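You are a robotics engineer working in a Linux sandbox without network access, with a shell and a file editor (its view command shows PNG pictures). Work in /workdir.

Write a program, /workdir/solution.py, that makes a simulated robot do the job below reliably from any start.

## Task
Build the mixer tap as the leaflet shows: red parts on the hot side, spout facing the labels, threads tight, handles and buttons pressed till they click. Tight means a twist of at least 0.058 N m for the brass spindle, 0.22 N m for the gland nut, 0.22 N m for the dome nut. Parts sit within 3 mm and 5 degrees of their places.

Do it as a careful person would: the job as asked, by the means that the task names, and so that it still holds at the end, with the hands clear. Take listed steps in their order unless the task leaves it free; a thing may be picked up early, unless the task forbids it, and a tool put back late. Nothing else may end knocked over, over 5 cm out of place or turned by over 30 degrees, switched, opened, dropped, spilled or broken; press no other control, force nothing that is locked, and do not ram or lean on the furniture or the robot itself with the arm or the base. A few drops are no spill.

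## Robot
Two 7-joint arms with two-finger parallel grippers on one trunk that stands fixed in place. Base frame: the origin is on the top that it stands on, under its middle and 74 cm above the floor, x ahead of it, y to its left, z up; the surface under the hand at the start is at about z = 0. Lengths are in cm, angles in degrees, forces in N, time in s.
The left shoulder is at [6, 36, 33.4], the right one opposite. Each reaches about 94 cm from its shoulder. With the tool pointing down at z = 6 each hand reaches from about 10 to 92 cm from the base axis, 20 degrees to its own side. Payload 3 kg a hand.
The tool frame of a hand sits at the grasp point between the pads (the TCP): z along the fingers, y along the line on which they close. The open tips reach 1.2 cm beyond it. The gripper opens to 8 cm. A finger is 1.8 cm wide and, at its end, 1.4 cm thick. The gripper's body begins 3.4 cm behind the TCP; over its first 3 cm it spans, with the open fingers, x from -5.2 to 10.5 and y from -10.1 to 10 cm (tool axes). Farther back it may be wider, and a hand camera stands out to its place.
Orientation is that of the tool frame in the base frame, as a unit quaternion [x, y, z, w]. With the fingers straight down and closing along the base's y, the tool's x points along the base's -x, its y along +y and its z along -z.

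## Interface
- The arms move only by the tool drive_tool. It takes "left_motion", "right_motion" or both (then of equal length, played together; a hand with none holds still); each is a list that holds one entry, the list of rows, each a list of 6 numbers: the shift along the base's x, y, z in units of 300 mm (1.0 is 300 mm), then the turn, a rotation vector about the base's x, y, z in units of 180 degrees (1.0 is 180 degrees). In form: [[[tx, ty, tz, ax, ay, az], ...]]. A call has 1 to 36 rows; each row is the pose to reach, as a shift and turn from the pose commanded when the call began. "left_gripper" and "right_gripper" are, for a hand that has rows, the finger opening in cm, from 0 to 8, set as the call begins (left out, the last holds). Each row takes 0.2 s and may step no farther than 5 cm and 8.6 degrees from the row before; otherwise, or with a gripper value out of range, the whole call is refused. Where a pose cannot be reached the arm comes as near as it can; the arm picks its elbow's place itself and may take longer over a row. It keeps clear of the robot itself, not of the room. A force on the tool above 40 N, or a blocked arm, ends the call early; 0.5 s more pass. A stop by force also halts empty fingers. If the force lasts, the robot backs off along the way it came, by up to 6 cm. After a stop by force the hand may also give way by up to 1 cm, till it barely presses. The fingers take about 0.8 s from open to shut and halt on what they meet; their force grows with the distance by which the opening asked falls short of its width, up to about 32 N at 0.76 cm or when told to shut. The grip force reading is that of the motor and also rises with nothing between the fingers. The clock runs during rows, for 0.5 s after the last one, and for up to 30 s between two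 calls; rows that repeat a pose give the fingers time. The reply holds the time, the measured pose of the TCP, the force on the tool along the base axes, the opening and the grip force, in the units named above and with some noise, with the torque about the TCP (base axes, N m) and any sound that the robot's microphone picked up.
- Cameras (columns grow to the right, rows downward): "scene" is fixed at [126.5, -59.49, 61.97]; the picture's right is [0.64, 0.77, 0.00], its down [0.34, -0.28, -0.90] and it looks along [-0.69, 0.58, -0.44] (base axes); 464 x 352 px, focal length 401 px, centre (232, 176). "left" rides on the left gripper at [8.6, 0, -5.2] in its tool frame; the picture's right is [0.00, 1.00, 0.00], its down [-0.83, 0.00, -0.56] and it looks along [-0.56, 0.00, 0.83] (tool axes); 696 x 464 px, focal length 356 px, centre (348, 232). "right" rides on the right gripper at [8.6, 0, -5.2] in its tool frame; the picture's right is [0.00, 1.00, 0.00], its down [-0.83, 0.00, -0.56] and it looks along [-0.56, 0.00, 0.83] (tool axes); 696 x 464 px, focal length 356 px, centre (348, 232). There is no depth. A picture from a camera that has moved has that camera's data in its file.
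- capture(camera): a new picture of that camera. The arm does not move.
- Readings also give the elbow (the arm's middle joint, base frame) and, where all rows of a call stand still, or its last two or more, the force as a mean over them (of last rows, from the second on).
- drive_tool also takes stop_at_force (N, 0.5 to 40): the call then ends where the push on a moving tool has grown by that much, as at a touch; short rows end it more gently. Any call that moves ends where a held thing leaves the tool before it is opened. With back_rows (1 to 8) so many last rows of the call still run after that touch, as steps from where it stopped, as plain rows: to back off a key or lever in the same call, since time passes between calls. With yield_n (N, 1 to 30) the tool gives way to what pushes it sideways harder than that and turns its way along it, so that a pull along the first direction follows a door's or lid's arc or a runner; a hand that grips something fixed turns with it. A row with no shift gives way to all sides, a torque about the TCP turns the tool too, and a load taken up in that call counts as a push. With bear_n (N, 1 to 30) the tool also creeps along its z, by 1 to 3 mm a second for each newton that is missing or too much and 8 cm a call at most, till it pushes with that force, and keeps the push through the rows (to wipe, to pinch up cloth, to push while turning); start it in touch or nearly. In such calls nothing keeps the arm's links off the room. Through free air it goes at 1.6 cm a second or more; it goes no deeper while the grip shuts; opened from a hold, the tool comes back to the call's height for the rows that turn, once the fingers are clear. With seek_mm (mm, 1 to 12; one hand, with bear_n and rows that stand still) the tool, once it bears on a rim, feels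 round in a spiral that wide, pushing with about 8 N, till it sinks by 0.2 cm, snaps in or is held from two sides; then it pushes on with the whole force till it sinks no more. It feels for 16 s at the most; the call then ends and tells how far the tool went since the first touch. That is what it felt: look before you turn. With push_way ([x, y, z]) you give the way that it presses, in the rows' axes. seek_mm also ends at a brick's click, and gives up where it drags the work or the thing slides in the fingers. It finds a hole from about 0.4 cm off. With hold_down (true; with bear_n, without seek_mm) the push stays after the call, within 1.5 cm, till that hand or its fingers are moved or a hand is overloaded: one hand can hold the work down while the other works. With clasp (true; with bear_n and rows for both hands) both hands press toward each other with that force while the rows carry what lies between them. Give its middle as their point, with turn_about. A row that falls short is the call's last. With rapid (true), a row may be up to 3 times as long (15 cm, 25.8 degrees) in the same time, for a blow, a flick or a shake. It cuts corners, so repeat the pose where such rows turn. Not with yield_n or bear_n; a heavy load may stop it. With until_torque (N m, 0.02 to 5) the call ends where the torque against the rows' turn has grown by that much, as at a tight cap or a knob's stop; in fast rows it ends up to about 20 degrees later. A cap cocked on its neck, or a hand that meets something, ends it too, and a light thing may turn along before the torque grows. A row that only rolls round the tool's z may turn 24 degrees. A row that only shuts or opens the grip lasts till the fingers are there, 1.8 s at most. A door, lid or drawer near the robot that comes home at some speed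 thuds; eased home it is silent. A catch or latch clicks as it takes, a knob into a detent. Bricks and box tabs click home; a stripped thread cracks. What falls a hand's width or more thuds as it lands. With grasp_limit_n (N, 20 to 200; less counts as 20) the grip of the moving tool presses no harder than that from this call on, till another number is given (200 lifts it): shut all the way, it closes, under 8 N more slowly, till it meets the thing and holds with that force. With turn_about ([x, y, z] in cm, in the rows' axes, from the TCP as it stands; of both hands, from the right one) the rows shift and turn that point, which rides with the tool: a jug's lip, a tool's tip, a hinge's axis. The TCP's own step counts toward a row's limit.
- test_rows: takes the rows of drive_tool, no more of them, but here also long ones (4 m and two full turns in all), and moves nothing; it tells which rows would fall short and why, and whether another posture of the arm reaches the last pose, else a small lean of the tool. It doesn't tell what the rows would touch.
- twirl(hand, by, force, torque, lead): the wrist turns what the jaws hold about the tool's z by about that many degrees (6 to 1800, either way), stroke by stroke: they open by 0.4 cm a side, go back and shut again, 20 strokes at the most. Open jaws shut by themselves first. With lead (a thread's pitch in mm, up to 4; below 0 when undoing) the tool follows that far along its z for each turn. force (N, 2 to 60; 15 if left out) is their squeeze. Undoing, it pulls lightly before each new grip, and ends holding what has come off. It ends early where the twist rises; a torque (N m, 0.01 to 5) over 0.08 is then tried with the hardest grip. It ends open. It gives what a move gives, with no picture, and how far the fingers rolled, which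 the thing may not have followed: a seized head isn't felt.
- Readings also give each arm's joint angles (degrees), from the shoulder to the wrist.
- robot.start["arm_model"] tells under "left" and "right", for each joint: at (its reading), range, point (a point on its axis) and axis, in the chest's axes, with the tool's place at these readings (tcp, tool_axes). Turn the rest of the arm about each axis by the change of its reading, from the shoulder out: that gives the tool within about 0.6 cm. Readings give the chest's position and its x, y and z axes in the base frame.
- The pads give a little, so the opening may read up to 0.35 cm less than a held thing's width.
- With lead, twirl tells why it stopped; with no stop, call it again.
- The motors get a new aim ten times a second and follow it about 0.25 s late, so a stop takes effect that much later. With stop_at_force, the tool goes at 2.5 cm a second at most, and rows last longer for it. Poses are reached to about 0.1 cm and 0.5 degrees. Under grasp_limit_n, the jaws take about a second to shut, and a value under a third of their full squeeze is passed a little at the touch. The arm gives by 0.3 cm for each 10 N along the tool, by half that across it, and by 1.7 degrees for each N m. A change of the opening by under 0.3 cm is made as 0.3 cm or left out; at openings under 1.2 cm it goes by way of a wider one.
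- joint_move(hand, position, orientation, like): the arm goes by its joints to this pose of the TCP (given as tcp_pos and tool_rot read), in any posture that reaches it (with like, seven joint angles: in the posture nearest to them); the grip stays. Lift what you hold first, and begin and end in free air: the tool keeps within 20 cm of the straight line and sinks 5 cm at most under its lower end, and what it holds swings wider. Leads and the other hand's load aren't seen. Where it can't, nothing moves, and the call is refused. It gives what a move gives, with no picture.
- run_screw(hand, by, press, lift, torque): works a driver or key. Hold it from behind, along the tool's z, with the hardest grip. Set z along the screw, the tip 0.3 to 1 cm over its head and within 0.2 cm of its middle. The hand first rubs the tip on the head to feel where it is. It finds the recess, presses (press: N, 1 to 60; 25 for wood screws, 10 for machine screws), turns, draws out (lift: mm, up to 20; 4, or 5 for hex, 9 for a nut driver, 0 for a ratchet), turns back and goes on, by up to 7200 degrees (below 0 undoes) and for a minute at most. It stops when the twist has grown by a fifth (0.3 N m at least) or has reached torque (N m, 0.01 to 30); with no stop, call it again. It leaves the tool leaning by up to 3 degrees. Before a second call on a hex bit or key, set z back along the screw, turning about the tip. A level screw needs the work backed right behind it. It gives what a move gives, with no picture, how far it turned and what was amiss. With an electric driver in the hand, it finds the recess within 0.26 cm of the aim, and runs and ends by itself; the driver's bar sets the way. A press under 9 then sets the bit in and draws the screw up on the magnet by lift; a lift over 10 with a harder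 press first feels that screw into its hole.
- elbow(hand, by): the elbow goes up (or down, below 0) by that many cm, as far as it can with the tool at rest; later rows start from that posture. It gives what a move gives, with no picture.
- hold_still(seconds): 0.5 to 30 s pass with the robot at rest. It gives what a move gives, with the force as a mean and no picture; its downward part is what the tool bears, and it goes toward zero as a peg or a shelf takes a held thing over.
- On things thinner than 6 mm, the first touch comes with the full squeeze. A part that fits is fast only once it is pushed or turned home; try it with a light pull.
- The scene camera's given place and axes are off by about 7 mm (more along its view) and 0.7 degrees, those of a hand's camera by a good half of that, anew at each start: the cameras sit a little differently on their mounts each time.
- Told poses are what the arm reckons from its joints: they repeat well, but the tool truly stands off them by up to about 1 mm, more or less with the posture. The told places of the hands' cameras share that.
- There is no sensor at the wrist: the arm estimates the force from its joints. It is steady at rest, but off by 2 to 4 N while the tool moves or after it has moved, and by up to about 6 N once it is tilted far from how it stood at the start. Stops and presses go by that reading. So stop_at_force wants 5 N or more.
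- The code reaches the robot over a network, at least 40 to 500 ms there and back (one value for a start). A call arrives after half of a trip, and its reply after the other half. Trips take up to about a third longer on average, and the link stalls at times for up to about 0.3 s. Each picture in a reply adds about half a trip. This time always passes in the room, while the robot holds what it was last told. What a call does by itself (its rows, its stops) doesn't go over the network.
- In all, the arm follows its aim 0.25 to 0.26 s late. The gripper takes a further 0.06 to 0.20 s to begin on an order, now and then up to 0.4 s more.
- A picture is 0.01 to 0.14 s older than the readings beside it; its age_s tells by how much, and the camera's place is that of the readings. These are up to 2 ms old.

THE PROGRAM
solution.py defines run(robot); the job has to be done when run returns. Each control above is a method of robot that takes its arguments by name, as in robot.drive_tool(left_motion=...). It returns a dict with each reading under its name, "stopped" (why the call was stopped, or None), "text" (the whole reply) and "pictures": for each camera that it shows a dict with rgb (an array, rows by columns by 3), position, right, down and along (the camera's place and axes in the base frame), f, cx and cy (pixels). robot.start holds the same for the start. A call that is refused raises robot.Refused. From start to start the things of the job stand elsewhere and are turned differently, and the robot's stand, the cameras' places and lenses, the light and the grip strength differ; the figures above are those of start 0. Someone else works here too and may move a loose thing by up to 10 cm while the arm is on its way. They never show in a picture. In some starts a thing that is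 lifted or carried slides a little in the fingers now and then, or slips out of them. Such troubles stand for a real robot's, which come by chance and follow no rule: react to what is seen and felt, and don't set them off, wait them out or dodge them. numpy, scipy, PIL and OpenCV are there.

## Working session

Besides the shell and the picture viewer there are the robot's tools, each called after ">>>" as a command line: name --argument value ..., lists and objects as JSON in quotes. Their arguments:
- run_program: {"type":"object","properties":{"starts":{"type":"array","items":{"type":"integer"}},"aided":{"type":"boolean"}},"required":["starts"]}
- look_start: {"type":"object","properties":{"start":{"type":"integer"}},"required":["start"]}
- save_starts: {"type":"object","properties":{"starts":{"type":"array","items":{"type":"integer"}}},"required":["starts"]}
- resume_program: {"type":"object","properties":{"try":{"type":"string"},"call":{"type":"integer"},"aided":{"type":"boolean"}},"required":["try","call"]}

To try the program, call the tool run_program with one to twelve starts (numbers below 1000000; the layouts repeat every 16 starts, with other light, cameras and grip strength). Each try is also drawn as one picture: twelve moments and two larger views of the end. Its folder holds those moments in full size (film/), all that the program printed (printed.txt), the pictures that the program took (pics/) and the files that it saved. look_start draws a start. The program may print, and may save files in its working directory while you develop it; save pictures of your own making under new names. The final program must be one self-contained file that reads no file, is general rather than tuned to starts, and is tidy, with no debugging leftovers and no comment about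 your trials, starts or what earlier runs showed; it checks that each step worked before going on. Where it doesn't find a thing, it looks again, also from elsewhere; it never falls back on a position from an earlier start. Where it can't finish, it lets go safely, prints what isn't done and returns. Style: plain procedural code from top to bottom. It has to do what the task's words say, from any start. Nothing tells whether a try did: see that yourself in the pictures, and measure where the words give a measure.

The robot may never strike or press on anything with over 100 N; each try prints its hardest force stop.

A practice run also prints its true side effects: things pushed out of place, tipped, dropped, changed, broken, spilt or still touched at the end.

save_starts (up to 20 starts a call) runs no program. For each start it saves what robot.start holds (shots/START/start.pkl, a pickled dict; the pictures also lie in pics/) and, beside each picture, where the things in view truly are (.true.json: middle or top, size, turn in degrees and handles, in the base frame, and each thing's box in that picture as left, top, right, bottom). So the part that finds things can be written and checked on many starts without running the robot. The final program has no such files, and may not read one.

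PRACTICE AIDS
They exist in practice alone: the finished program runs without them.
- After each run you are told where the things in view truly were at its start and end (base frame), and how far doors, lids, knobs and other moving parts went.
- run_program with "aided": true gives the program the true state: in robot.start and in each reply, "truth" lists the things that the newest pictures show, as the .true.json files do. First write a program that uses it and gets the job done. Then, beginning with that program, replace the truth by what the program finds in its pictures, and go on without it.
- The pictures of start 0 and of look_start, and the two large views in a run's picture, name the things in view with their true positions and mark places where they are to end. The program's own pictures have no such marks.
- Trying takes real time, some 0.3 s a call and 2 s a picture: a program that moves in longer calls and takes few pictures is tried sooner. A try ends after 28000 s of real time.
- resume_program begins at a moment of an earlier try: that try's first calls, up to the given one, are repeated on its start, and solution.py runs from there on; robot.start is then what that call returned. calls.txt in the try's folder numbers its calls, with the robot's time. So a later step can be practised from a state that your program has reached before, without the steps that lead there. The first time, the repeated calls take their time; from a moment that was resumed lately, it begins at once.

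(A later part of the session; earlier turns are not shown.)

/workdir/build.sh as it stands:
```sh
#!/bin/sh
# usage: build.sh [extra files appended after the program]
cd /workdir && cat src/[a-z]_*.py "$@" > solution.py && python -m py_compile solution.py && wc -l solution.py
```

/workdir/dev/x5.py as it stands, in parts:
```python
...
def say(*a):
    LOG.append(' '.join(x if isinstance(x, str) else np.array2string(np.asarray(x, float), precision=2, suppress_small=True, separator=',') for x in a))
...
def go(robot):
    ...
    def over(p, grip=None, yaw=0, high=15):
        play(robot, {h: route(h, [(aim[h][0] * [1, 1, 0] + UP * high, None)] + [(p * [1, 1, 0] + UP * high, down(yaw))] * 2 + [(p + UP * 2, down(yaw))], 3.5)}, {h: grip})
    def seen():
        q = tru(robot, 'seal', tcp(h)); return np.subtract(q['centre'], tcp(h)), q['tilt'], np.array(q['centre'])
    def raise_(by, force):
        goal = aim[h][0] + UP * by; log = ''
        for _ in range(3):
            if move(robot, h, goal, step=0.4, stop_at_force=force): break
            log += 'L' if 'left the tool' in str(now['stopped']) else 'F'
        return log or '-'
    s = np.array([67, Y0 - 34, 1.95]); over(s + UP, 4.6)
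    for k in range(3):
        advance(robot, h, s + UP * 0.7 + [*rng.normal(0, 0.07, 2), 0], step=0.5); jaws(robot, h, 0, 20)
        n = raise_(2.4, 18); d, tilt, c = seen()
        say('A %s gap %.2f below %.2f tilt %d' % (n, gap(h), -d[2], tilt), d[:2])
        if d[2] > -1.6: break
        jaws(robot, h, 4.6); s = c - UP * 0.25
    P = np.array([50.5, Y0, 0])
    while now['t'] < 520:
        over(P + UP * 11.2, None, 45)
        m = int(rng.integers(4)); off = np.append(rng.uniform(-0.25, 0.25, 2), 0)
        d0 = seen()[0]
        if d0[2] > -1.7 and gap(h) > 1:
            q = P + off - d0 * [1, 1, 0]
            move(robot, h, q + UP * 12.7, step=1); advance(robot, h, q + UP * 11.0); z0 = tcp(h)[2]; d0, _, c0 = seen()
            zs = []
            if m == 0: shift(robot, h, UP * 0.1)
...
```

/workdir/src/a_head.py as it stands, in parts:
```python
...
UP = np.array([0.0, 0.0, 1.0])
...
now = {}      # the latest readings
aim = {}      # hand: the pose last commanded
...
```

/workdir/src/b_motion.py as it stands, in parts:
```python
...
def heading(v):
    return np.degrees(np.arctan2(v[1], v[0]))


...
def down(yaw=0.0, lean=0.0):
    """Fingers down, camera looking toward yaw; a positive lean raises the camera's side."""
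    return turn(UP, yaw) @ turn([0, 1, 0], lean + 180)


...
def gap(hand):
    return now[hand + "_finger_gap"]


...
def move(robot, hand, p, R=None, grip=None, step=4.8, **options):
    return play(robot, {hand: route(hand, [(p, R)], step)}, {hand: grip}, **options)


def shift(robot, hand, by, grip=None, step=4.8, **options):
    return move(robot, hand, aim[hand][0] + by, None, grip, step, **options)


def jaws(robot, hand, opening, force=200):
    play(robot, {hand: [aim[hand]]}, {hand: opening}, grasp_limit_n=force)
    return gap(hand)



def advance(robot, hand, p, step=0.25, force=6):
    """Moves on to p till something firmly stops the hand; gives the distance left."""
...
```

```bash
cd /workdir; for r in runs/028_*; do echo == $r; cat $r/log.txt; done
```

```text
== runs/028_start64
A - gap 1.84 below 1.14 tilt 1 [-0.09, 0.03]
R m1 off [ 0.07,-0.07] below 1.17 [12.01] -> z 9.40 tilt 27 [-0.  ,-0.14] | probe 2.5 tcp 11.47 -> z 9.40 tilt 21 [-0.  ,-0.14]
stuck [50.5,-1.2, 9.3]
== runs/028_start65
A - gap 1.78 below 1.19 tilt 5 [0.01,0.05]
R m0 off [-0.07,-0.21] below 1.15 [] -> z 10.10 tilt 43 [-0.07,-0.35] | probe 1.8 tcp 10.93 -> z 9.80 tilt 71 [-0.  ,-0.99]
fell [58.6,-0.2, 1.2]
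== runs/028_start66
A - gap 1.83 below 1.24 tilt 1 [0.06,0.  ]
R m0 off [-0.07, 0.21] below 1.23 [] -> z 10.10 tilt 46 [-0.14, 0.42] | probe 2.5 tcp 10.97 -> z 10.10 tilt 47 [-0.07, 0.49]
R m2 off [ 0.07,-0.21] below 1.05 [12.04, 1.58,51.  , 1.32,51.  , 1.05,51.  ] -> z 10.10 tilt 51 [ 0.07,-0.49] | probe 2.5 tcp 10.90 -> z 10.10 tilt 54 [-0.  ,-0.57]
fell [57.1,-9.6, 2.2]
== runs/028_start67
A - gap 1.80 below 0.89 tilt 0 [ 0.06,-0.02]
R m0 off [-0.21,-0.07] below 0.97 [] -> z 9.40 tilt 27 [-0.07,-0.07] | probe 1.8 tcp 11.51 -> z 9.40 tilt 23 [-0.07,-0.07]
odd [ 52.9,-12.4, 11. ] 28.
== runs/028_start70
A - gap 1.86 below 0.92 tilt 0 [0.08,0.03]
R m0 off [-0., 0.] below 0.97 [] -> z 9.50 tilt 19 [-0.  , 0.14] | probe 1.8 tcp 11.32 -> z 9.50 tilt 11 [-0.  , 0.14]
R m2 off [ 0.07,-0.07] below 1.01 [11.92, 1.41,49.  , 1.23,49.  , 0.99,49.  ] -> z 10.10 tilt 49 [ 0.07,-0.35] | probe 1.8 tcp 10.93 -> z 9.80 tilt 71 [ 0.07,-0.78]
fell [56.4,-9.3, 2.5]
== runs/028_start73
A - gap 1.94 below 1.20 tilt 3 [0.01,0.03]
R m3 off [0.14,0.28] below 1.20 [12.  , 1.64,54.  , 1.32,56.  , 1.05,56.  ] -> z 10.10 tilt 56 [-0.  , 0.71] | probe 2.5 tcp 10.88 -> z 10.10 tilt 56 [-0.  , 0.71]
fell [ 40.4,-17.8,  2.7]
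== runs/028_start75
A - gap 1.82 below 1.04 tilt 0 [0.36,0.06]
R m0 off [-0.07,-0.07] below 1.09 [] -> z 9.70 tilt 10 [-0.07,-0.07] | probe 1.8 tcp 11.26 -> z 9.60 tilt 5 [-0.07,-0.07]
stuck [50.5,-0.8, 9.5]
== runs/028_start76
A - gap 1.76 below 1.17 tilt 2 [-0.08, 0.01]
R m0 off [-0.21,-0.07] below 1.15 [] -> z 9.50 tilt 24 [-0.14,-0.14] | probe 2.5 tcp 11.50 -> z 9.40 tilt 22 [-0.14,-0.14]
odd [50.2,-6.1,10.5] 23.
== runs/028_start78
A - gap 1.85 below 0.96 tilt 1 [ 0.13,-0.05]
R m3 off [-0.14, 0.  ] below 0.93 [10.83, 0.59,12.  , 0.65,12.  , 0.64,12.  ] -> z 9.40 tilt 14 [-0.07,-0.07] | probe 1.8 tcp 11.21 -> z 9.40 tilt 12 [-0., 0.]
stuck [50.7,-6.2, 9.3]
== runs/028_start79
A L gap 1.75 below 1.00 tilt 1 [ 0.12,-0.04]
R m3 off [-0.14, 0.14] below 1.05 [11.54, 1.03,46.  , 0.86,47.  , 0.57,47.  ] -> z 10.10 tilt 48 [-0.  , 0.42] | probe 2.5 tcp 10.88 -> z 10.10 tilt 48 [-0.  , 0.42]
fell [46.9,-3.8, 4.1]
```

```bash
cd /workdir; python - <<'EOF'
s=open('dev/x5.py').read()
i=s.index("    while now['t'] < 520:")
s=s[:i]+'''    while now['t'] < 600:
        over(P + UP * 11.7, None, 45)
        m = rng.choice([0.1, 0.1, 0.8, 1.6]); off = down(45) @ [rng.uniform(-0.15, 0.15), rng.choice([-1, 1]) * rng.uniform(0.12, 0.25), 0]
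        d0 = seen()[0]
        if d0[2] > -1.7 and gap(h) > 1:
            q = P + off - d0 * [1, 1, 0]
            move(robot, h, q + UP * (11.05 + m - d0[2]), step=0.4); move(robot, h, q + UP * (11.05 + m - d0[2]), step=0.4); d0, _, c0 = seen()
            jaws(robot, h, 4.9); d, tilt, c = seen()
            line = ['R h%.1f' % m, 'off', ((c0 - P) @ down(45))[:2], 'below %.2f' % -d0[2], '-> z %.2f tilt %d' % (c[2], tilt), ((c - P) @ down(45))[:2]]
            for k in range(3):
                if c[2] < 9 or (k and tilt < 30): break
                w, z, by = rng.choice([3.0, 3.3]), rng.choice([9.6, 10.0]), rng.choice([0.8, 1.2])
                move(robot, h, P + UP * max(12, aim[h][0][2]), down(45), step=2); advance(robot, h, P + UP * z, step=0.6); jaws(robot, h, w, 20); t1 = seen()[1]
                shift(robot, h, UP * by, step=0.3); t2 = seen()[1]; jaws(robot, h, 4.9); d, tilt, c = seen()
                line += ['| comb w%.1f z%.1f by%.1f: %d %d -> z %.2f tilt %d' % (w, z, by, t1, t2, c[2], tilt), ((c - P) @ down(45))[:2]]
            say(*line)
            for k in range(5):
                if np.linalg.norm((c - P)[:2]) > 1.3 or c[2] < 8.5: say('fell', c); break
                yaw = 45 if tilt < 35 else (heading(c - P) + 90) % 180 - 90
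                move(robot, h, c + UP * 3.5, down(yaw), 4.9); advance(robot, h, c * [1, 1, 0] + UP * (c[2] + 0.3), step=0.5)
                jaws(robot, h, (2.9, 3.1, 2.7, 2.9, 2.5)[k], 20); n = raise_(2.2, 15); jaws(robot, h, 0, 20); d, tilt, c = seen()
                if d[2] > -1.6 and gap(h) > 0.3: break
                jaws(robot, h, 4.9); d, tilt, c = seen()
            else: say('stuck', c); return
            if c[2] > 8.5:
                over(Q + UP * 3, None); advance(robot, h, Q + UP * 2.3, step=0.5); jaws(robot, h, 3.7); shift(robot, h, UP * 3, 4.9)
            else: over(c + UP * 10, 4.9)
        else: say('lost'); over(Q + UP * 8, 4.9)
        d, tilt, c = seen()
        if tilt > 10 and tilt < 170 or abs(c[2] - 1.15) > 0.3: say('odd', c, tilt); return
        move(robot, h, c + UP * 3.5, down(0), 4.6); advance(robot, h, c * [1, 1, 0] + UP * 1.85, step=0.4); jaws(robot, h, 0, 20); raise_(2, 18)
'''
open('dev/x6.py','w').write(s)
EOF
./build.sh dev/x6.py
```

```text
1584 solution.py
```

>>> run_program --starts '[64,65,66,70,75,78]' --aided true

```text
start 64: the program ran to its end; ended at 248 s after 188 calls; force stops 0; side effects: none; picture: runs/029_start64/film.png
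truly, at the start (base frame, cm): red jumper valve middle [59.3, 18.1, 2.5], turned -21.0 degrees; brass washer middle [67.0, -28.5, 2.2], turned 90.0 degrees; cone packing middle [59.5, -35.0, 2.3], turned 90.0 degrees; black jumper valve middle [53.9, -28.5, 2.5], turned 155.0 degrees; brass washer middle [67.0, 26.5, 2.2], turned 90.0 degrees; cone packing middle [59.5, 33.0, 2.3], turned 90.0 degrees; spout seal middle [67.0, -35.0, 2.2], turned 90.0 degrees; swivel spout middle [65.7, 0.1, 2.9], turned -105.0 degrees; brass spindle middle [43.5, -34.1, 1.7], turned 168.0 degrees; gland nut middle [54.5, -34.5, 2.0], turned -150.0 degrees; fluted handle middle [64.0, -23.3, 2.6], turned 96.0 degrees; red index button middle [71.4, 19.7, 1.7], turned 177.0 degrees; brass spindle middle [65.6, 9.6, 1.7], turned 110.0 degrees; gland nut middle [51.3, 19.6, 2.0], turned 91.0 degrees; fluted handle middle [34.9, 25.2, 1.7], turned -141.0 degrees; blue index button middle [47.4, -27.7, 1.7], turned 146.0 degrees
truly, at the end (base frame, cm): red jumper valve middle [59.3, 18.1, 2.5], turned -21.0 degrees; brass washer middle [67.0, -28.5, 2.2], turned 90.0 degrees; cone packing middle [59.5, -34.9, 2.3], turned 90.0 degrees; black jumper valve middle [53.9, -28.4, 2.5], turned 155.0 degrees; brass washer middle [67.0, 26.5, 2.2], turned 90.0 degrees; cone packing middle [59.5, 33.0, 2.3], turned 90.0 degrees; spout seal middle [49.0, 2.7, 5.2], turned -77.0 degrees; swivel spout middle [65.6, 0.1, 2.9], turned -105.0 degrees; brass spindle middle [43.5, -34.1, 1.7], turned 168.0 degrees; gland nut middle [54.5, -34.4, 2.0], turned -150.0 degrees; fluted handle middle [64.0, -23.2, 2.6], turned 96.0 degrees; red index button middle [71.4, 19.8, 1.7], turned 177.0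 degrees; brass spindle middle [65.6, 9.6, 1.7], turned 110.0 degrees; gland nut middle [51.3, 19.6, 2.0], turned 91.0 degrees; fluted handle middle [34.9, 25.2, 1.7], turned -141.0 degrees; blue index button middle [47.4, -27.6, 1.7], turned 146.0 degrees

start 65: the program ran to its end; ended at 55 s after 42 calls; force stops 0; side effects: none; picture: runs/029_start65/film.png
truly, at the start (base frame, cm): red jumper valve middle [70.3, 5.9, 2.5], turned 110.0 degrees; brass washer middle [67.0, -28.5, 2.2], turned 90.0 degrees; cone packing middle [59.5, -35.0, 2.3], turned 90.0 degrees; black jumper valve middle [70.9, -25.2, 2.5], turned -85.0 degrees; brass washer middle [67.0, 26.5, 2.2], turned 90.0 degrees; cone packing middle [59.5, 33.0, 2.3], turned 90.0 degrees; spout seal middle [67.0, -35.0, 2.2], turned 90.0 degrees; swivel spout middle [69.1, -5.9, 2.9], turned 3.0 degrees; brass spindle middle [40.9, -35.7, 1.7], turned 24.0 degrees; gland nut middle [54.5, -30.4, 2.0], turned 84.0 degrees; fluted handle middle [47.2, -37.7, 2.6], turned -100.0 degrees; red index button middle [63.9, 13.4, 1.7], turned -96.0 degrees; brass spindle middle [42.6, 17.2, 1.7], turned -174.0 degrees; gland nut middle [48.8, 24.7, 2.0], turned 10.0 degrees; fluted handle middle [35.3, 29.0, 1.7], turned 38.0 degrees; blue index button middle [48.7, -28.4, 1.7], turned -151.0 degrees
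truly, at the end (base frame, cm): red jumper valve middle [70.3, 5.9, 2.5], turned 110.0 degrees; brass washer middle [67.0, -28.5, 2.2], turned 90.0 degrees; cone packing middle [59.5, -35.0, 2.3], turned 90.0 degrees; black jumper valve middle [70.9, -25.2, 2.5], turned -85.0 degrees; brass washer middle [67.0, 26.5, 2.2], turned 90.0 degrees; cone packing middle [59.5, 33.0, 2.3], turned 90.0 degrees; spout seal middle [55.4, -12.5, 3.0], turned -168.0 degrees; swivel spout middle [69.1, -5.9, 2.9], turned 3.0 degrees; brass spindle middle [40.9, -35.7, 1.7], turned 24.0 degrees; gland nut middle [54.5, -30.4, 2.0], turned 84.0 degrees; fluted handle middle [47.2, -37.7, 2.6], turned -100.0 degrees; red index button middle [63.9, 13.4, 1.7], turned -96.0 degrees; brass spindle middle [42.6, 17.2, 1.7], turned -174.0 degrees; gland nut middle [48.8, 24.7, 2.0], turned 10.0 degrees; fluted handle middle [35.3, 29.0, 1.7], turned 38.0 degrees; blue index button middle [48.7, -28.4, 1.7], turned -151.0 degrees

start 66: the program ran to its end; ended at 75 s after 56 calls; force stops 0; side effects: none; picture: runs/029_start66/film.png
truly, at the start (base frame, cm): red jumper valve middle [40.6, 15.4, 2.5], turned -17.0 degrees; brass washer middle [67.0, -33.5, 2.2], turned 90.0 degrees; cone packing middle [59.5, -40.0, 2.3], turned 90.0 degrees; black jumper valve middle [58.4, -35.6, 2.5], turned 86.0 degrees; brass washer middle [67.0, 21.5, 2.2], turned 90.0 degrees; cone packing middle [59.5, 28.0, 2.3], turned 90.0 degrees; spout seal middle [67.0, -40.0, 2.2], turned 90.0 degrees; swivel spout middle [60.7, -13.9, 2.9], turned -167.0 degrees; brass spindle middle [53.1, -38.1, 1.7], turned -156.0 degrees; gland nut middle [49.0, -29.3, 2.0],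 turned -33.0 degrees; fluted handle middle [42.3, -38.0, 2.6], turned -135.0 degrees; brass spindle middle [59.1, 7.6, 1.7], turned -113.0 degrees; gland nut middle [53.8, 12.9, 2.0], turned 98.0 degrees; fluted handle middle [42.0, 24.2, 2.6], turned 125.0 degrees; blue index button middle [56.6, -27.7, 1.7], turned -166.0 degrees; dome nut middle [50.0, 25.6, 1.9], turned 62.0 degrees
truly, at the end (base frame, cm): red jumper valve middle [40.6, 15.4, 2.5], turned -17.0 degrees; brass washer middle [67.0, -33.5, 2.2], turned 90.0 degrees; cone packing middle [59.5, -40.0, 2.3], turned 90.0 degrees; black jumper valve middle [58.4, -35.6, 2.5], turned 86.0 degrees; brass washer middle [67.0, 21.5, 2.2], turned 90.0 degrees; cone packing middle [59.5, 28.0, 2.3], turned 90.0 degrees; spout seal middle [59.0, -14.0, 2.6], turned -67.0 degrees; swivel spout middle [60.7, -13.9, 2.9], turned -167.0 degrees; brass spindle middle [53.1, -38.1, 1.7], turned -156.0 degrees; gland nut middle [49.0, -29.3, 2.0], turned -33.0 degrees; fluted handle middle [42.3, -38.0, 2.6], turned -135.0 degrees; brass spindle middle [59.1, 7.6, 1.7], turned -113.0 degrees; gland nut middle [53.8, 12.9, 2.0], turned 98.0 degrees; fluted handle middle [42.0, 24.2, 2.6], turned 125.0 degrees; blue index button middle [56.6, -27.7, 1.7], turned -166.0 degrees; dome nut middle [50.0, 25.6, 1.9], turned 62.0 degrees

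start 70: the program ran to its end; ended at 95 s after 69 calls; force stops 0; side effects: none; picture: runs/029_start70/film.png
truly, at the start (base frame, cm): red jumper valve middle [52.0, 13.1, 2.5], turned 168.0 degrees; brass washer middle [67.0, -33.5, 2.2], turned 90.0 degrees; cone packing middle [59.5, -40.0, 2.3], turned 90.0 degrees; black jumper valve middle [67.0, -27.0, 2.5], turned 90.0 degrees; brass washer middle [67.0, 21.5, 2.2], turned 90.0 degrees; cone packing middle [59.5, 28.0, 2.3], turned 90.0 degrees; spout seal middle [67.0, -40.0, 2.2], turned 90.0 degrees; swivel spout middle [72.0, -11.1, 2.5], turned 29.0 degrees; brass spindle middle [47.8, -28.2, 1.7], turned 64.0 degrees; gland nut middle [61.5, -33.0, 2.0], turned 76.0 degrees; fluted handle middle [48.6, -37.1, 2.6], turned -80.0 degrees; brass spindle middle [71.8, 18.0, 1.4], turned 110.0 degrees; gland nut middle [50.6, 20.8, 2.0], turned 97.0 degrees; fluted handle middle [46.3, 28.2, 2.6], turned 5.0 degrees; blue index button middle [47.2, -43.0, 1.7], turned 130.0 degrees; dome nut middle [72.3, 9.3, 1.6], turned 125.0 degrees
truly, at the end (base frame, cm): red jumper valve middle [52.0, 13.1, 2.5], turned 168.0 degrees; cone packing middle [59.5, -40.0, 2.3], turned 90.0 degrees; black jumper valve middle [67.0, -27.0, 2.5], turned 90.0 degrees; brass washer middle [67.0, 21.5, 2.2], turned 90.0 degrees; cone packing middle [59.5, 28.0, 2.3], turned 90.0 degrees; spout seal middle [50.7, -6.2, 9.5], turned 135.0 degrees; swivel spout middle [72.0, -11.1, 2.5], turned 29.0 degrees; brass spindle middle [47.8, -28.2, 1.7], turned 64.0 degrees; gland nut middle [61.5, -33.0, 2.0], turned 76.0 degrees; fluted handle middle [48.6, -37.1, 2.6], turned -80.0 degrees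; red index button middle [41.5, 15.3, 1.7], turned -122.0 degrees; brass spindle middle [71.8, 17.9, 1.4], turned 110.0 degrees; gland nut middle [50.6, 20.8, 2.0], turned 97.0 degrees; fluted handle middle [46.3, 28.2, 2.6], turned 5.0 degrees; blue index button middle [47.2, -43.0, 1.7], turned 130.0 degrees; dome nut middle [72.3, 9.3, 1.6], turned 125.0 degrees

start 75: the program ran to its end; ended at 23 s after 15 calls; force stops 0; side effects: none; picture: runs/029_start75/film.png
truly, at the start (base frame, cm): red jumper valve middle [60.0, 10.8, 2.5], turned -55.0 degrees; brass washer middle [67.0, -28.5, 2.2], turned 90.0 degrees; cone packing middle [59.5, -35.0, 2.3], turned 90.0 degrees; black jumper valve middle [42.9, -36.1, 2.5], turned -104.0 degrees; brass washer middle [67.0, 26.5, 2.2], turned 90.0 degrees; cone packing middle [59.5, 33.0, 2.3], turned 90.0 degrees; spout seal middle [67.0, -35.0, 2.2], turned 90.0 degrees; swivel spout middle [65.8, -12.0, 2.5], turned 93.0 degrees; brass spindle middle [48.8, -25.7, 1.7], turned -117.0 degrees; gland nut middle [50.4, -33.9, 2.0], turned 8.0 degrees; fluted handle middle [41.3, -23.7, 2.6], turned -70.0 degrees; red index button middle [63.9, 15.7, 1.7], turned -101.0 degrees; gland nut middle [54.0, 21.7, 2.0], turned -138.0 degrees; fluted handle middle [49.2, 35.7, 2.6], turned 176.0 degrees; blue index button middle [56.8, -29.7, 1.7], turned -160.0 degrees; dome nut middle [64.8, 35.0, 1.9], turned -169.0 degrees
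truly, at the end (base frame, cm): red jumper valve middle [60.0, 10.8, 2.5], turned -55.0 degrees; brass washer middle [67.0, -28.5, 2.2], turned 90.0 degrees; cone packing middle [59.5, -35.0, 2.3], turned 90.0 degrees; black jumper valve middle [42.9, -36.1, 2.5], turned -104.0 degrees; brass washer middle [67.0, 26.5, 2.2], turned 90.0 degrees; cone packing middle [59.5, 33.0, 2.3], turned 90.0 degrees; spout seal middle [52.2, -4.1, 5.6], turned -63.0 degrees; swivel spout middle [65.8, -12.0, 2.5], turned 93.0 degrees; brass spindle middle [48.8, -25.7, 1.7], turned -117.0 degrees; gland nut middle [50.4, -33.9, 2.0], turned 8.0 degrees; fluted handle middle [41.3, -23.7, 2.6], turned -70.0 degrees; red index button middle [63.9, 15.7, 1.7], turned -101.0 degrees; brass spindle middle [41.9, 5.0, 1.7], turned 110.0 degrees; gland nut middle [54.0, 21.7, 2.0], turned -138.0 degrees; fluted handle middle [49.2, 35.7, 2.6], turned 176.0 degrees; blue index button middle [56.8, -29.7, 1.7], turned -160.0 degrees

start 78: the program ran to its end; ended at 56 s after 48 calls; force stops 0; side effects: none; picture: runs/029_start78/film.png
truly, at the start (base frame, cm): red jumper valve middle [48.4, 13.9, 2.5], turned 0.0 degrees; brass washer middle [67.0, -33.5, 2.2], turned 90.0 degrees; cone packing middle [59.5, -40.0, 2.3], turned 90.0 degrees; black jumper valve middle [63.4, -35.3, 2.5], turned -170.0 degrees; brass washer middle [67.0, 21.5, 2.2], turned 90.0 degrees; cone packing middle [59.5, 28.0, 2.3], turned 90.0 degrees; spout seal middle [67.0, -40.0, 2.2], turned 90.0 degrees; swivel spout middle [66.3, -4.9, 2.9], turned -79.0 degrees; brass spindle middle [44.1, -42.1, 1.7], turned -12.0 degrees; gland nut middle [40.7, -28.8, 2.0],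 turned -152.0 degrees; fluted handle middle [54.2, -27.2, 2.6], turned -143.0 degrees; red index button middle [69.8, 13.9, 1.7], turned 84.0 degrees; gland nut middle [46.0, 21.9, 2.0], turned -2.0 degrees; fluted handle middle [34.9, 21.6, 1.7], turned -121.0 degrees; blue index button middle [56.8, -34.4, 1.7], turned -122.0 degrees; dome nut middle [65.1, 29.0, 1.9], turned 63.0 degrees
truly, at the end (base frame, cm): red jumper valve middle [48.4, 13.9, 2.5], turned 0.0 degrees; brass washer middle [67.0, -33.5, 2.2], turned 90.0 degrees; cone packing middle [59.5, -40.0, 2.3], turned 90.0 degrees; black jumper valve middle [63.4, -35.3, 2.5], turned -170.0 degrees; brass washer middle [67.0, 21.5, 2.2], turned 90.0 degrees; cone packing middle [59.5, 28.0, 2.3], turned 90.0 degrees; spout seal middle [57.2, -8.6, 2.1], turned -132.0 degrees; swivel spout middle [66.3, -4.9, 2.9], turned -79.0 degrees; brass spindle middle [44.1, -42.1, 1.7], turned -12.0 degrees; gland nut middle [40.7, -28.8, 2.0], turned -152.0 degrees; fluted handle middle [54.2, -27.2, 2.6], turned -143.0 degrees; red index button middle [69.8, 13.9, 1.7], turned 84.0 degrees; gland nut middle [46.0, 21.9, 2.0], turned -2.0 degrees; fluted handle middle [34.9, 21.6, 1.7], turned -121.0 degrees; blue index button middle [56.8, -34.4, 1.7], turned -122.0 degrees; dome nut middle [65.1, 29.0, 1.9], turned 63.0 degrees
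```

```bash
cd /workdir; for r in runs/029_*; do echo == $r; cat $r/log.txt; done
```

```text
== runs/029_start64
A - gap 1.87 below 1.04 tilt 2 [-0.14, 0.06]
R h0.1 off [-0.  , 0.28] below 1.04 -> z 10.10 tilt 46 [-0.07, 0.49] | comb w3.0 z10.0 by0.8: 53 42 -> z 10.20 tilt 42 [-0.07, 0.35] | comb w3.3 z10.0 by0.8: 42 23 -> z 9.50 tilt 5 [-0.07, 0.07]
R h0.8 off [-0.14,-0.14] below 0.95 -> z 10.10 tilt 47 [-0.14,-0.42] | comb w3.3 z10.0 by1.2: 49 27 -> z 9.60 tilt 13 [-0.21, 0.07]
R h0.8 off [-0.  , 0.14] below 0.99 -> z 10.10 tilt 56 [0.07,0.64] | comb w3.3 z9.6 by1.2: 60 26 -> z 9.50 tilt 11 [-0.  , 0.14]
R h0.1 off [ 0.14,-0.28] below 0.93 -> z 9.50 tilt 25 [-0.  ,-0.14] | comb w3.0 z9.6 by0.8: 26 26 -> z 9.50 tilt 17 [ 0.07,-0.07]
R h0.8 off [-0.07, 0.21] below 0.98 -> z 5.20 tilt 180 [-1.56, 3.68]
fell [49. , 2.7, 5.2]
odd [49. , 2.7, 5.2] 180.
== runs/029_start65
A - gap 1.77 below 1.10 tilt 1 [0.  ,0.04]
R h0.1 off [ 0.07,-0.21] below 1.17 -> z 10.20 tilt 42 [ 0.07,-0.35] | comb w3.3 z10.0 by0.8: 45 26 -> z 9.70 tilt 4 [0.07,0.07]
lost
odd [ 55.4,-12.5,  3. ] 0.
== runs/029_start66
A - gap 1.86 below 0.99 tilt 7 [ 0.01,-0.01]
R h0.1 off [-0.14, 0.14] below 0.96 -> z 10.20 tilt 43 [-0.07, 0.35] | comb w3.3 z10.0 by1.2: 45 28 -> z 9.60 tilt 7 [-0.14, 0.  ]
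R h0.8 off [-0.14,-0.28] below 1.03 -> z 9.80 tilt 71 [-0.35,-0.92] | comb w3.0 z9.6 by0.8: 88 83 -> z 2.60 tilt 66 [ -0.35,-11.67]
fell [ 59. ,-14. ,  2.6]
odd [ 59. ,-14. ,  2.6] 66.
== runs/029_start70
A - gap 1.86 below 0.82 tilt 1 [-0.05, 0.03]
R h0.1 off [-0.07,-0.21] below 0.86 -> z 10.20 tilt 43 [-0.07,-0.35] | comb w3.3 z9.6 by0.8: 45 30 -> z 9.40 tilt 27 [-0.  ,-0.14]
stuck [50.7,-6.2, 9.5]
== runs/029_start75
A - gap 1.82 below 1.26 tilt 3 [0.17,0.04]
R h0.1 off [ 0.14,-0.14] below 1.25 -> z 5.60 tilt 165 [ 1.06,-3.32]
fell [52.1,-4.1, 5.6]
odd [52.2,-4.1, 5.6] 166.
== runs/029_start78
A - gap 1.85 below 0.96 tilt 1 [ 0.14,-0.05]
R h1.6 off [ 0.07,-0.21] below 0.90 -> z 10.10 tilt 57 [ 0.07,-0.64] | comb w3.3 z10.0 by0.8: 62 63 -> z 10.00 tilt 63 [-0.  ,-0.71] | comb w3.3 z10.0 by0.8: 64 64 -> z 10.00 tilt 64 [-0.07,-0.78] | comb w3.3 z10.0 by0.8: 64 64 -> z 10.00 tilt 64 [-0.07,-0.78]
fell [57.2,-8.6, 2.1]
odd [57.2,-8.6, 2.1] 36.
```

```bash
cd /workdir; cat runs/027_*/log.txt | grep '^A' | sort | cut -c1-110 | head -40; grep -n "seal\|jaws" dev/x3.py | head -30; for r in $(ls -d runs/02[0-5]_* | head -100); do grep -l -E '^(A|B|C|R|P) ' $r/log.txt 2>/dev/null; done | head -30
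```

```text
A z 2.20 w 3.20: g0 3.48/14N L g1 3.12/1.8N g2 0.00 below 1.97 tilt 0 [-0.02, 0.  ]
A z 2.20 w 3.20: g0 3.48/15N L g1 3.02/1.2N g2 1.86 below 0.77 tilt 1 [ 0.05,-0.01]
A z 2.20 w 3.20: g0 3.48/19N L g1 3.09/0.0N g2 0.03 below 1.96 tilt 0 [-0.01,-0.03]
A z 2.20 w 3.20: g0 3.50/14N L g1 3.12/0.8N g2 1.75 below 0.92 tilt 5 [-0.13, 0.02]
A z 2.20 w 3.20: g0 3.54/11N L g1 3.16/0.5N g2 1.87 below 0.66 tilt 5 [0.07,0.06]
A z 2.20 w 3.20: g0 3.55/12N L g1 3.17/1.4N g2 1.89 below 0.81 tilt 2 [0.02,0.05]
A z 2.20 w 3.30: g0 3.48/11N L g1 3.21/1.3N g2 1.86 below 1.30 tilt 1 [0.12,0.04]
A z 2.20 w 3.30: g0 3.48/12N L g1 3.15/1.6N g2 1.76 below 1.23 tilt 2 [-0.18, 0.02]
A z 2.20 w 3.30: g0 3.48/13N L g1 3.11/0.1N g2 0.00 below 1.96 tilt 0 [0.05,0.02]
A z 2.20 w 3.30: g0 3.48/8N - g1 3.30/1.2N g2 0.00 below 1.95 tilt 0 [-0.02, 0.01]
A z 2.20 w 3.30: g0 3.48/9N L g1 3.22/1.5N g2 1.83 below 1.31 tilt 1 [-0.05,-0.04]
A z 2.20 w 3.30: g0 3.50/11N L g1 3.23/1.1N g2 1.75 below 1.00 tilt 2 [0.06,0.03]
A z 2.20 w 3.30: g0 3.50/5N L g1 3.26/0.1N g2 0.00 below 1.99 tilt 0 [-0.11, 0.07]
A z 2.20 w 3.30: g0 3.50/6N - g1 3.40/3.4N g2 1.80 below 0.88 tilt 0 [0.  ,0.06]
A z 2.20 w 3.30: g0 3.50/7N L g1 3.30/1.0N g2 0.58 below 1.75 tilt 9 [ 0.05,-0.14]
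A z 2.20 w 3.30: g0 3.50/8N L g1 3.31/1.1N g2 1.71 below 1.42 tilt 0 [ 0.04,-0.08]
A z 2.20 w 3.30: g0 3.53/13N L g1 3.40/0.1N g2 0.00 below 1.98 tilt 0 [-0.05,-0.03]
A z 2.20 w 3.30: g0 3.54/8N L g1 3.30/0.4N g2 1.84 below 0.98 tilt 2 [0.07,0.04]
A z 2.20 w 3.30: g0 3.57/9N L g1 3.28/1.1N g2 1.87 below 0.81 tilt 2 [-0.04,-0.05]
A z 2.20 w 3.40: g0 3.55/10N L g1 3.29/0.5N g2 0.66 below 1.79 tilt 12 [-0.67,-0.06]
A z 2.20 w 3.40: g0 3.56/9N L g1 3.29/0.5N g2 1.78 below 0.91 tilt 3 [0.05,0.03]
A z 2.20 w 3.40: g0 3.57/0N - g1 3.57/0.0N g2 0.00 below 2.01 tilt 0 [0.06,0.  ]
A z 2.20 w 3.40: g0 3.57/5N - g1 3.44/0.1N g2 1.05 below 2.00 tilt 0 [ 0.  ,-0.03]
A z 2.20 w 3.40: g0 3.57/6N L g1 3.43/1.4N g2 0.00 below 1.95 tilt 0 [0.05,0.05]
A z 2.20 w 3.40: g0 3.57/9N L g1 3.31/1.5N g2 0.00 below 1.93 tilt 0 [ 0.  ,-0.05]
A z 2.20 w 3.40: g0 3.57/9N L g1 3.34/0.6N g2 0.00 below 1.96 tilt 0 [-0.06,-0.08]
A z 2.45 w 3.20: g0 3.45/14N L g1 3.04/1.2N g2 1.86 below 0.91 tilt 2 [-0.16, 0.  ]
A z 2.45 w 3.20: g0 3.50/16N L g1 3.08/1.0N g2 1.75 below 1.14 tilt 2 [-0.05, 0.  ]
A z 2.45 w 3.20: g0 3.51/17N L g1 3.22/0.0N g2 0.00 below 2.21 tilt 0 [ 0.03,-0.02]
A z 2.45 w 3.20: g0 3.51/17N LL g1 3.18/0.1N g2 0.00 below 2.23 tilt 0 [-0.02, 0.  ]
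A z 2.45 w 3.20: g0 3.53/11N L g1 3.19/1.0N g2 1.83 below 1.18 tilt 1 [0.06,0.  ]
A z 2.45 w 3.20: g0 3.54/11N L g1 3.20/1.1N g2 0.34 below 2.19 tilt 0 [-0.02, 0.01]
A z 2.45 w 3.30: g0 3.48/6N - g1 3.33/0.9N g2 1.80 below 1.26 tilt 2 [-0.13, 0.04]
A z 2.45 w 3.30: g0 3.48/9N L g1 3.22/0.9N g2 0.00 below 2.21 tilt 0 [0.05,0.02]
A z 2.45 w 3.30: g0 3.52/15N L g1 3.41/0.0N g2 0.00 below 2.23 tilt 0 [0.  ,0.01]
A z 2.45 w 3.30: g0 3.53/10N L g1 3.27/0.6N g2 0.00 below 2.15 tilt 5 [-0.12,-0.02]
A z 2.45 w 3.30: g0 3.54/6N L g1 3.30/0.0N g2 0.00 below 2.24 tilt 0 [ 0.13,-0.05]
A z 2.45 w 3.30: g0 3.55/9N L g1 3.30/0.9N g2 0.00 below 2.25 tilt 0 [0.06,0.01]
A z 2.45 w 3.40: g0 3.48/14N L g1 3.39/0.1N g2 0.00 below 2.22 tilt 0 [ 0.14,-0.02]
A z 2.45 w 3.40: g0 3.48/4N L g1 3.42/1.8N g2 0.00 below 2.20 tilt 0 [-0.06,-0.01]
16:    b = next(q for q in t if 'seal' in q['name']); Y0 = b['centre'][1] + 34
32:        advance(robot, h, s * [1, 1, 0] + UP * z, step=0.5); g0 = jaws(robot, h, 0, lim); f0 = G()
34:        d, tilt, c = seen('seal')
38:            move(robot, h, s + UP * (1.2 - d[2]), step=0.5); jaws(robot, h, 3.1); d2 = seen('seal')[0]
41:        jaws(robot, h, 4.6); d, tilt, c = seen('seal')
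48:        move(robot, h, P + off + UP * 12.8, step=1); advance(robot, h, P + off + UP * 10); z0 = tcp(h)[2]; d0 = seen('seal')[0]
49:        shift(robot, h, UP * 0.1); jaws(robot, h, 4.7); d, tilt, c = seen('seal')
52:        move(robot, h, P + UP * (c[2] + 0.1), step=1); jaws(robot, h, 0, 20); up(13, 0.4, stop_at_force=15)
54:    part = dict(kind='seal', p=P + UP * 9.5, R=np.eye(3), state='felt'); parts.append(part); leaflet.update(foot=np.array([20., 0, 0]), R=np.eye(3))
55:    if c[2] > 6.5: say('home', str(slide_home(robot, h, part, 'post')), seen('seal')[2])
runs/024_start49/log.txt
runs/024_start50/log.txt
runs/024_start52/log.txt
runs/024_start53/log.txt
runs/024_start54/log.txt
runs/024_start55/log.txt
runs/025_start49/log.txt
runs/025_start50/log.txt
runs/025_start52/log.txt
runs/025_start53/log.txt
runs/025_start55/log.txt
```

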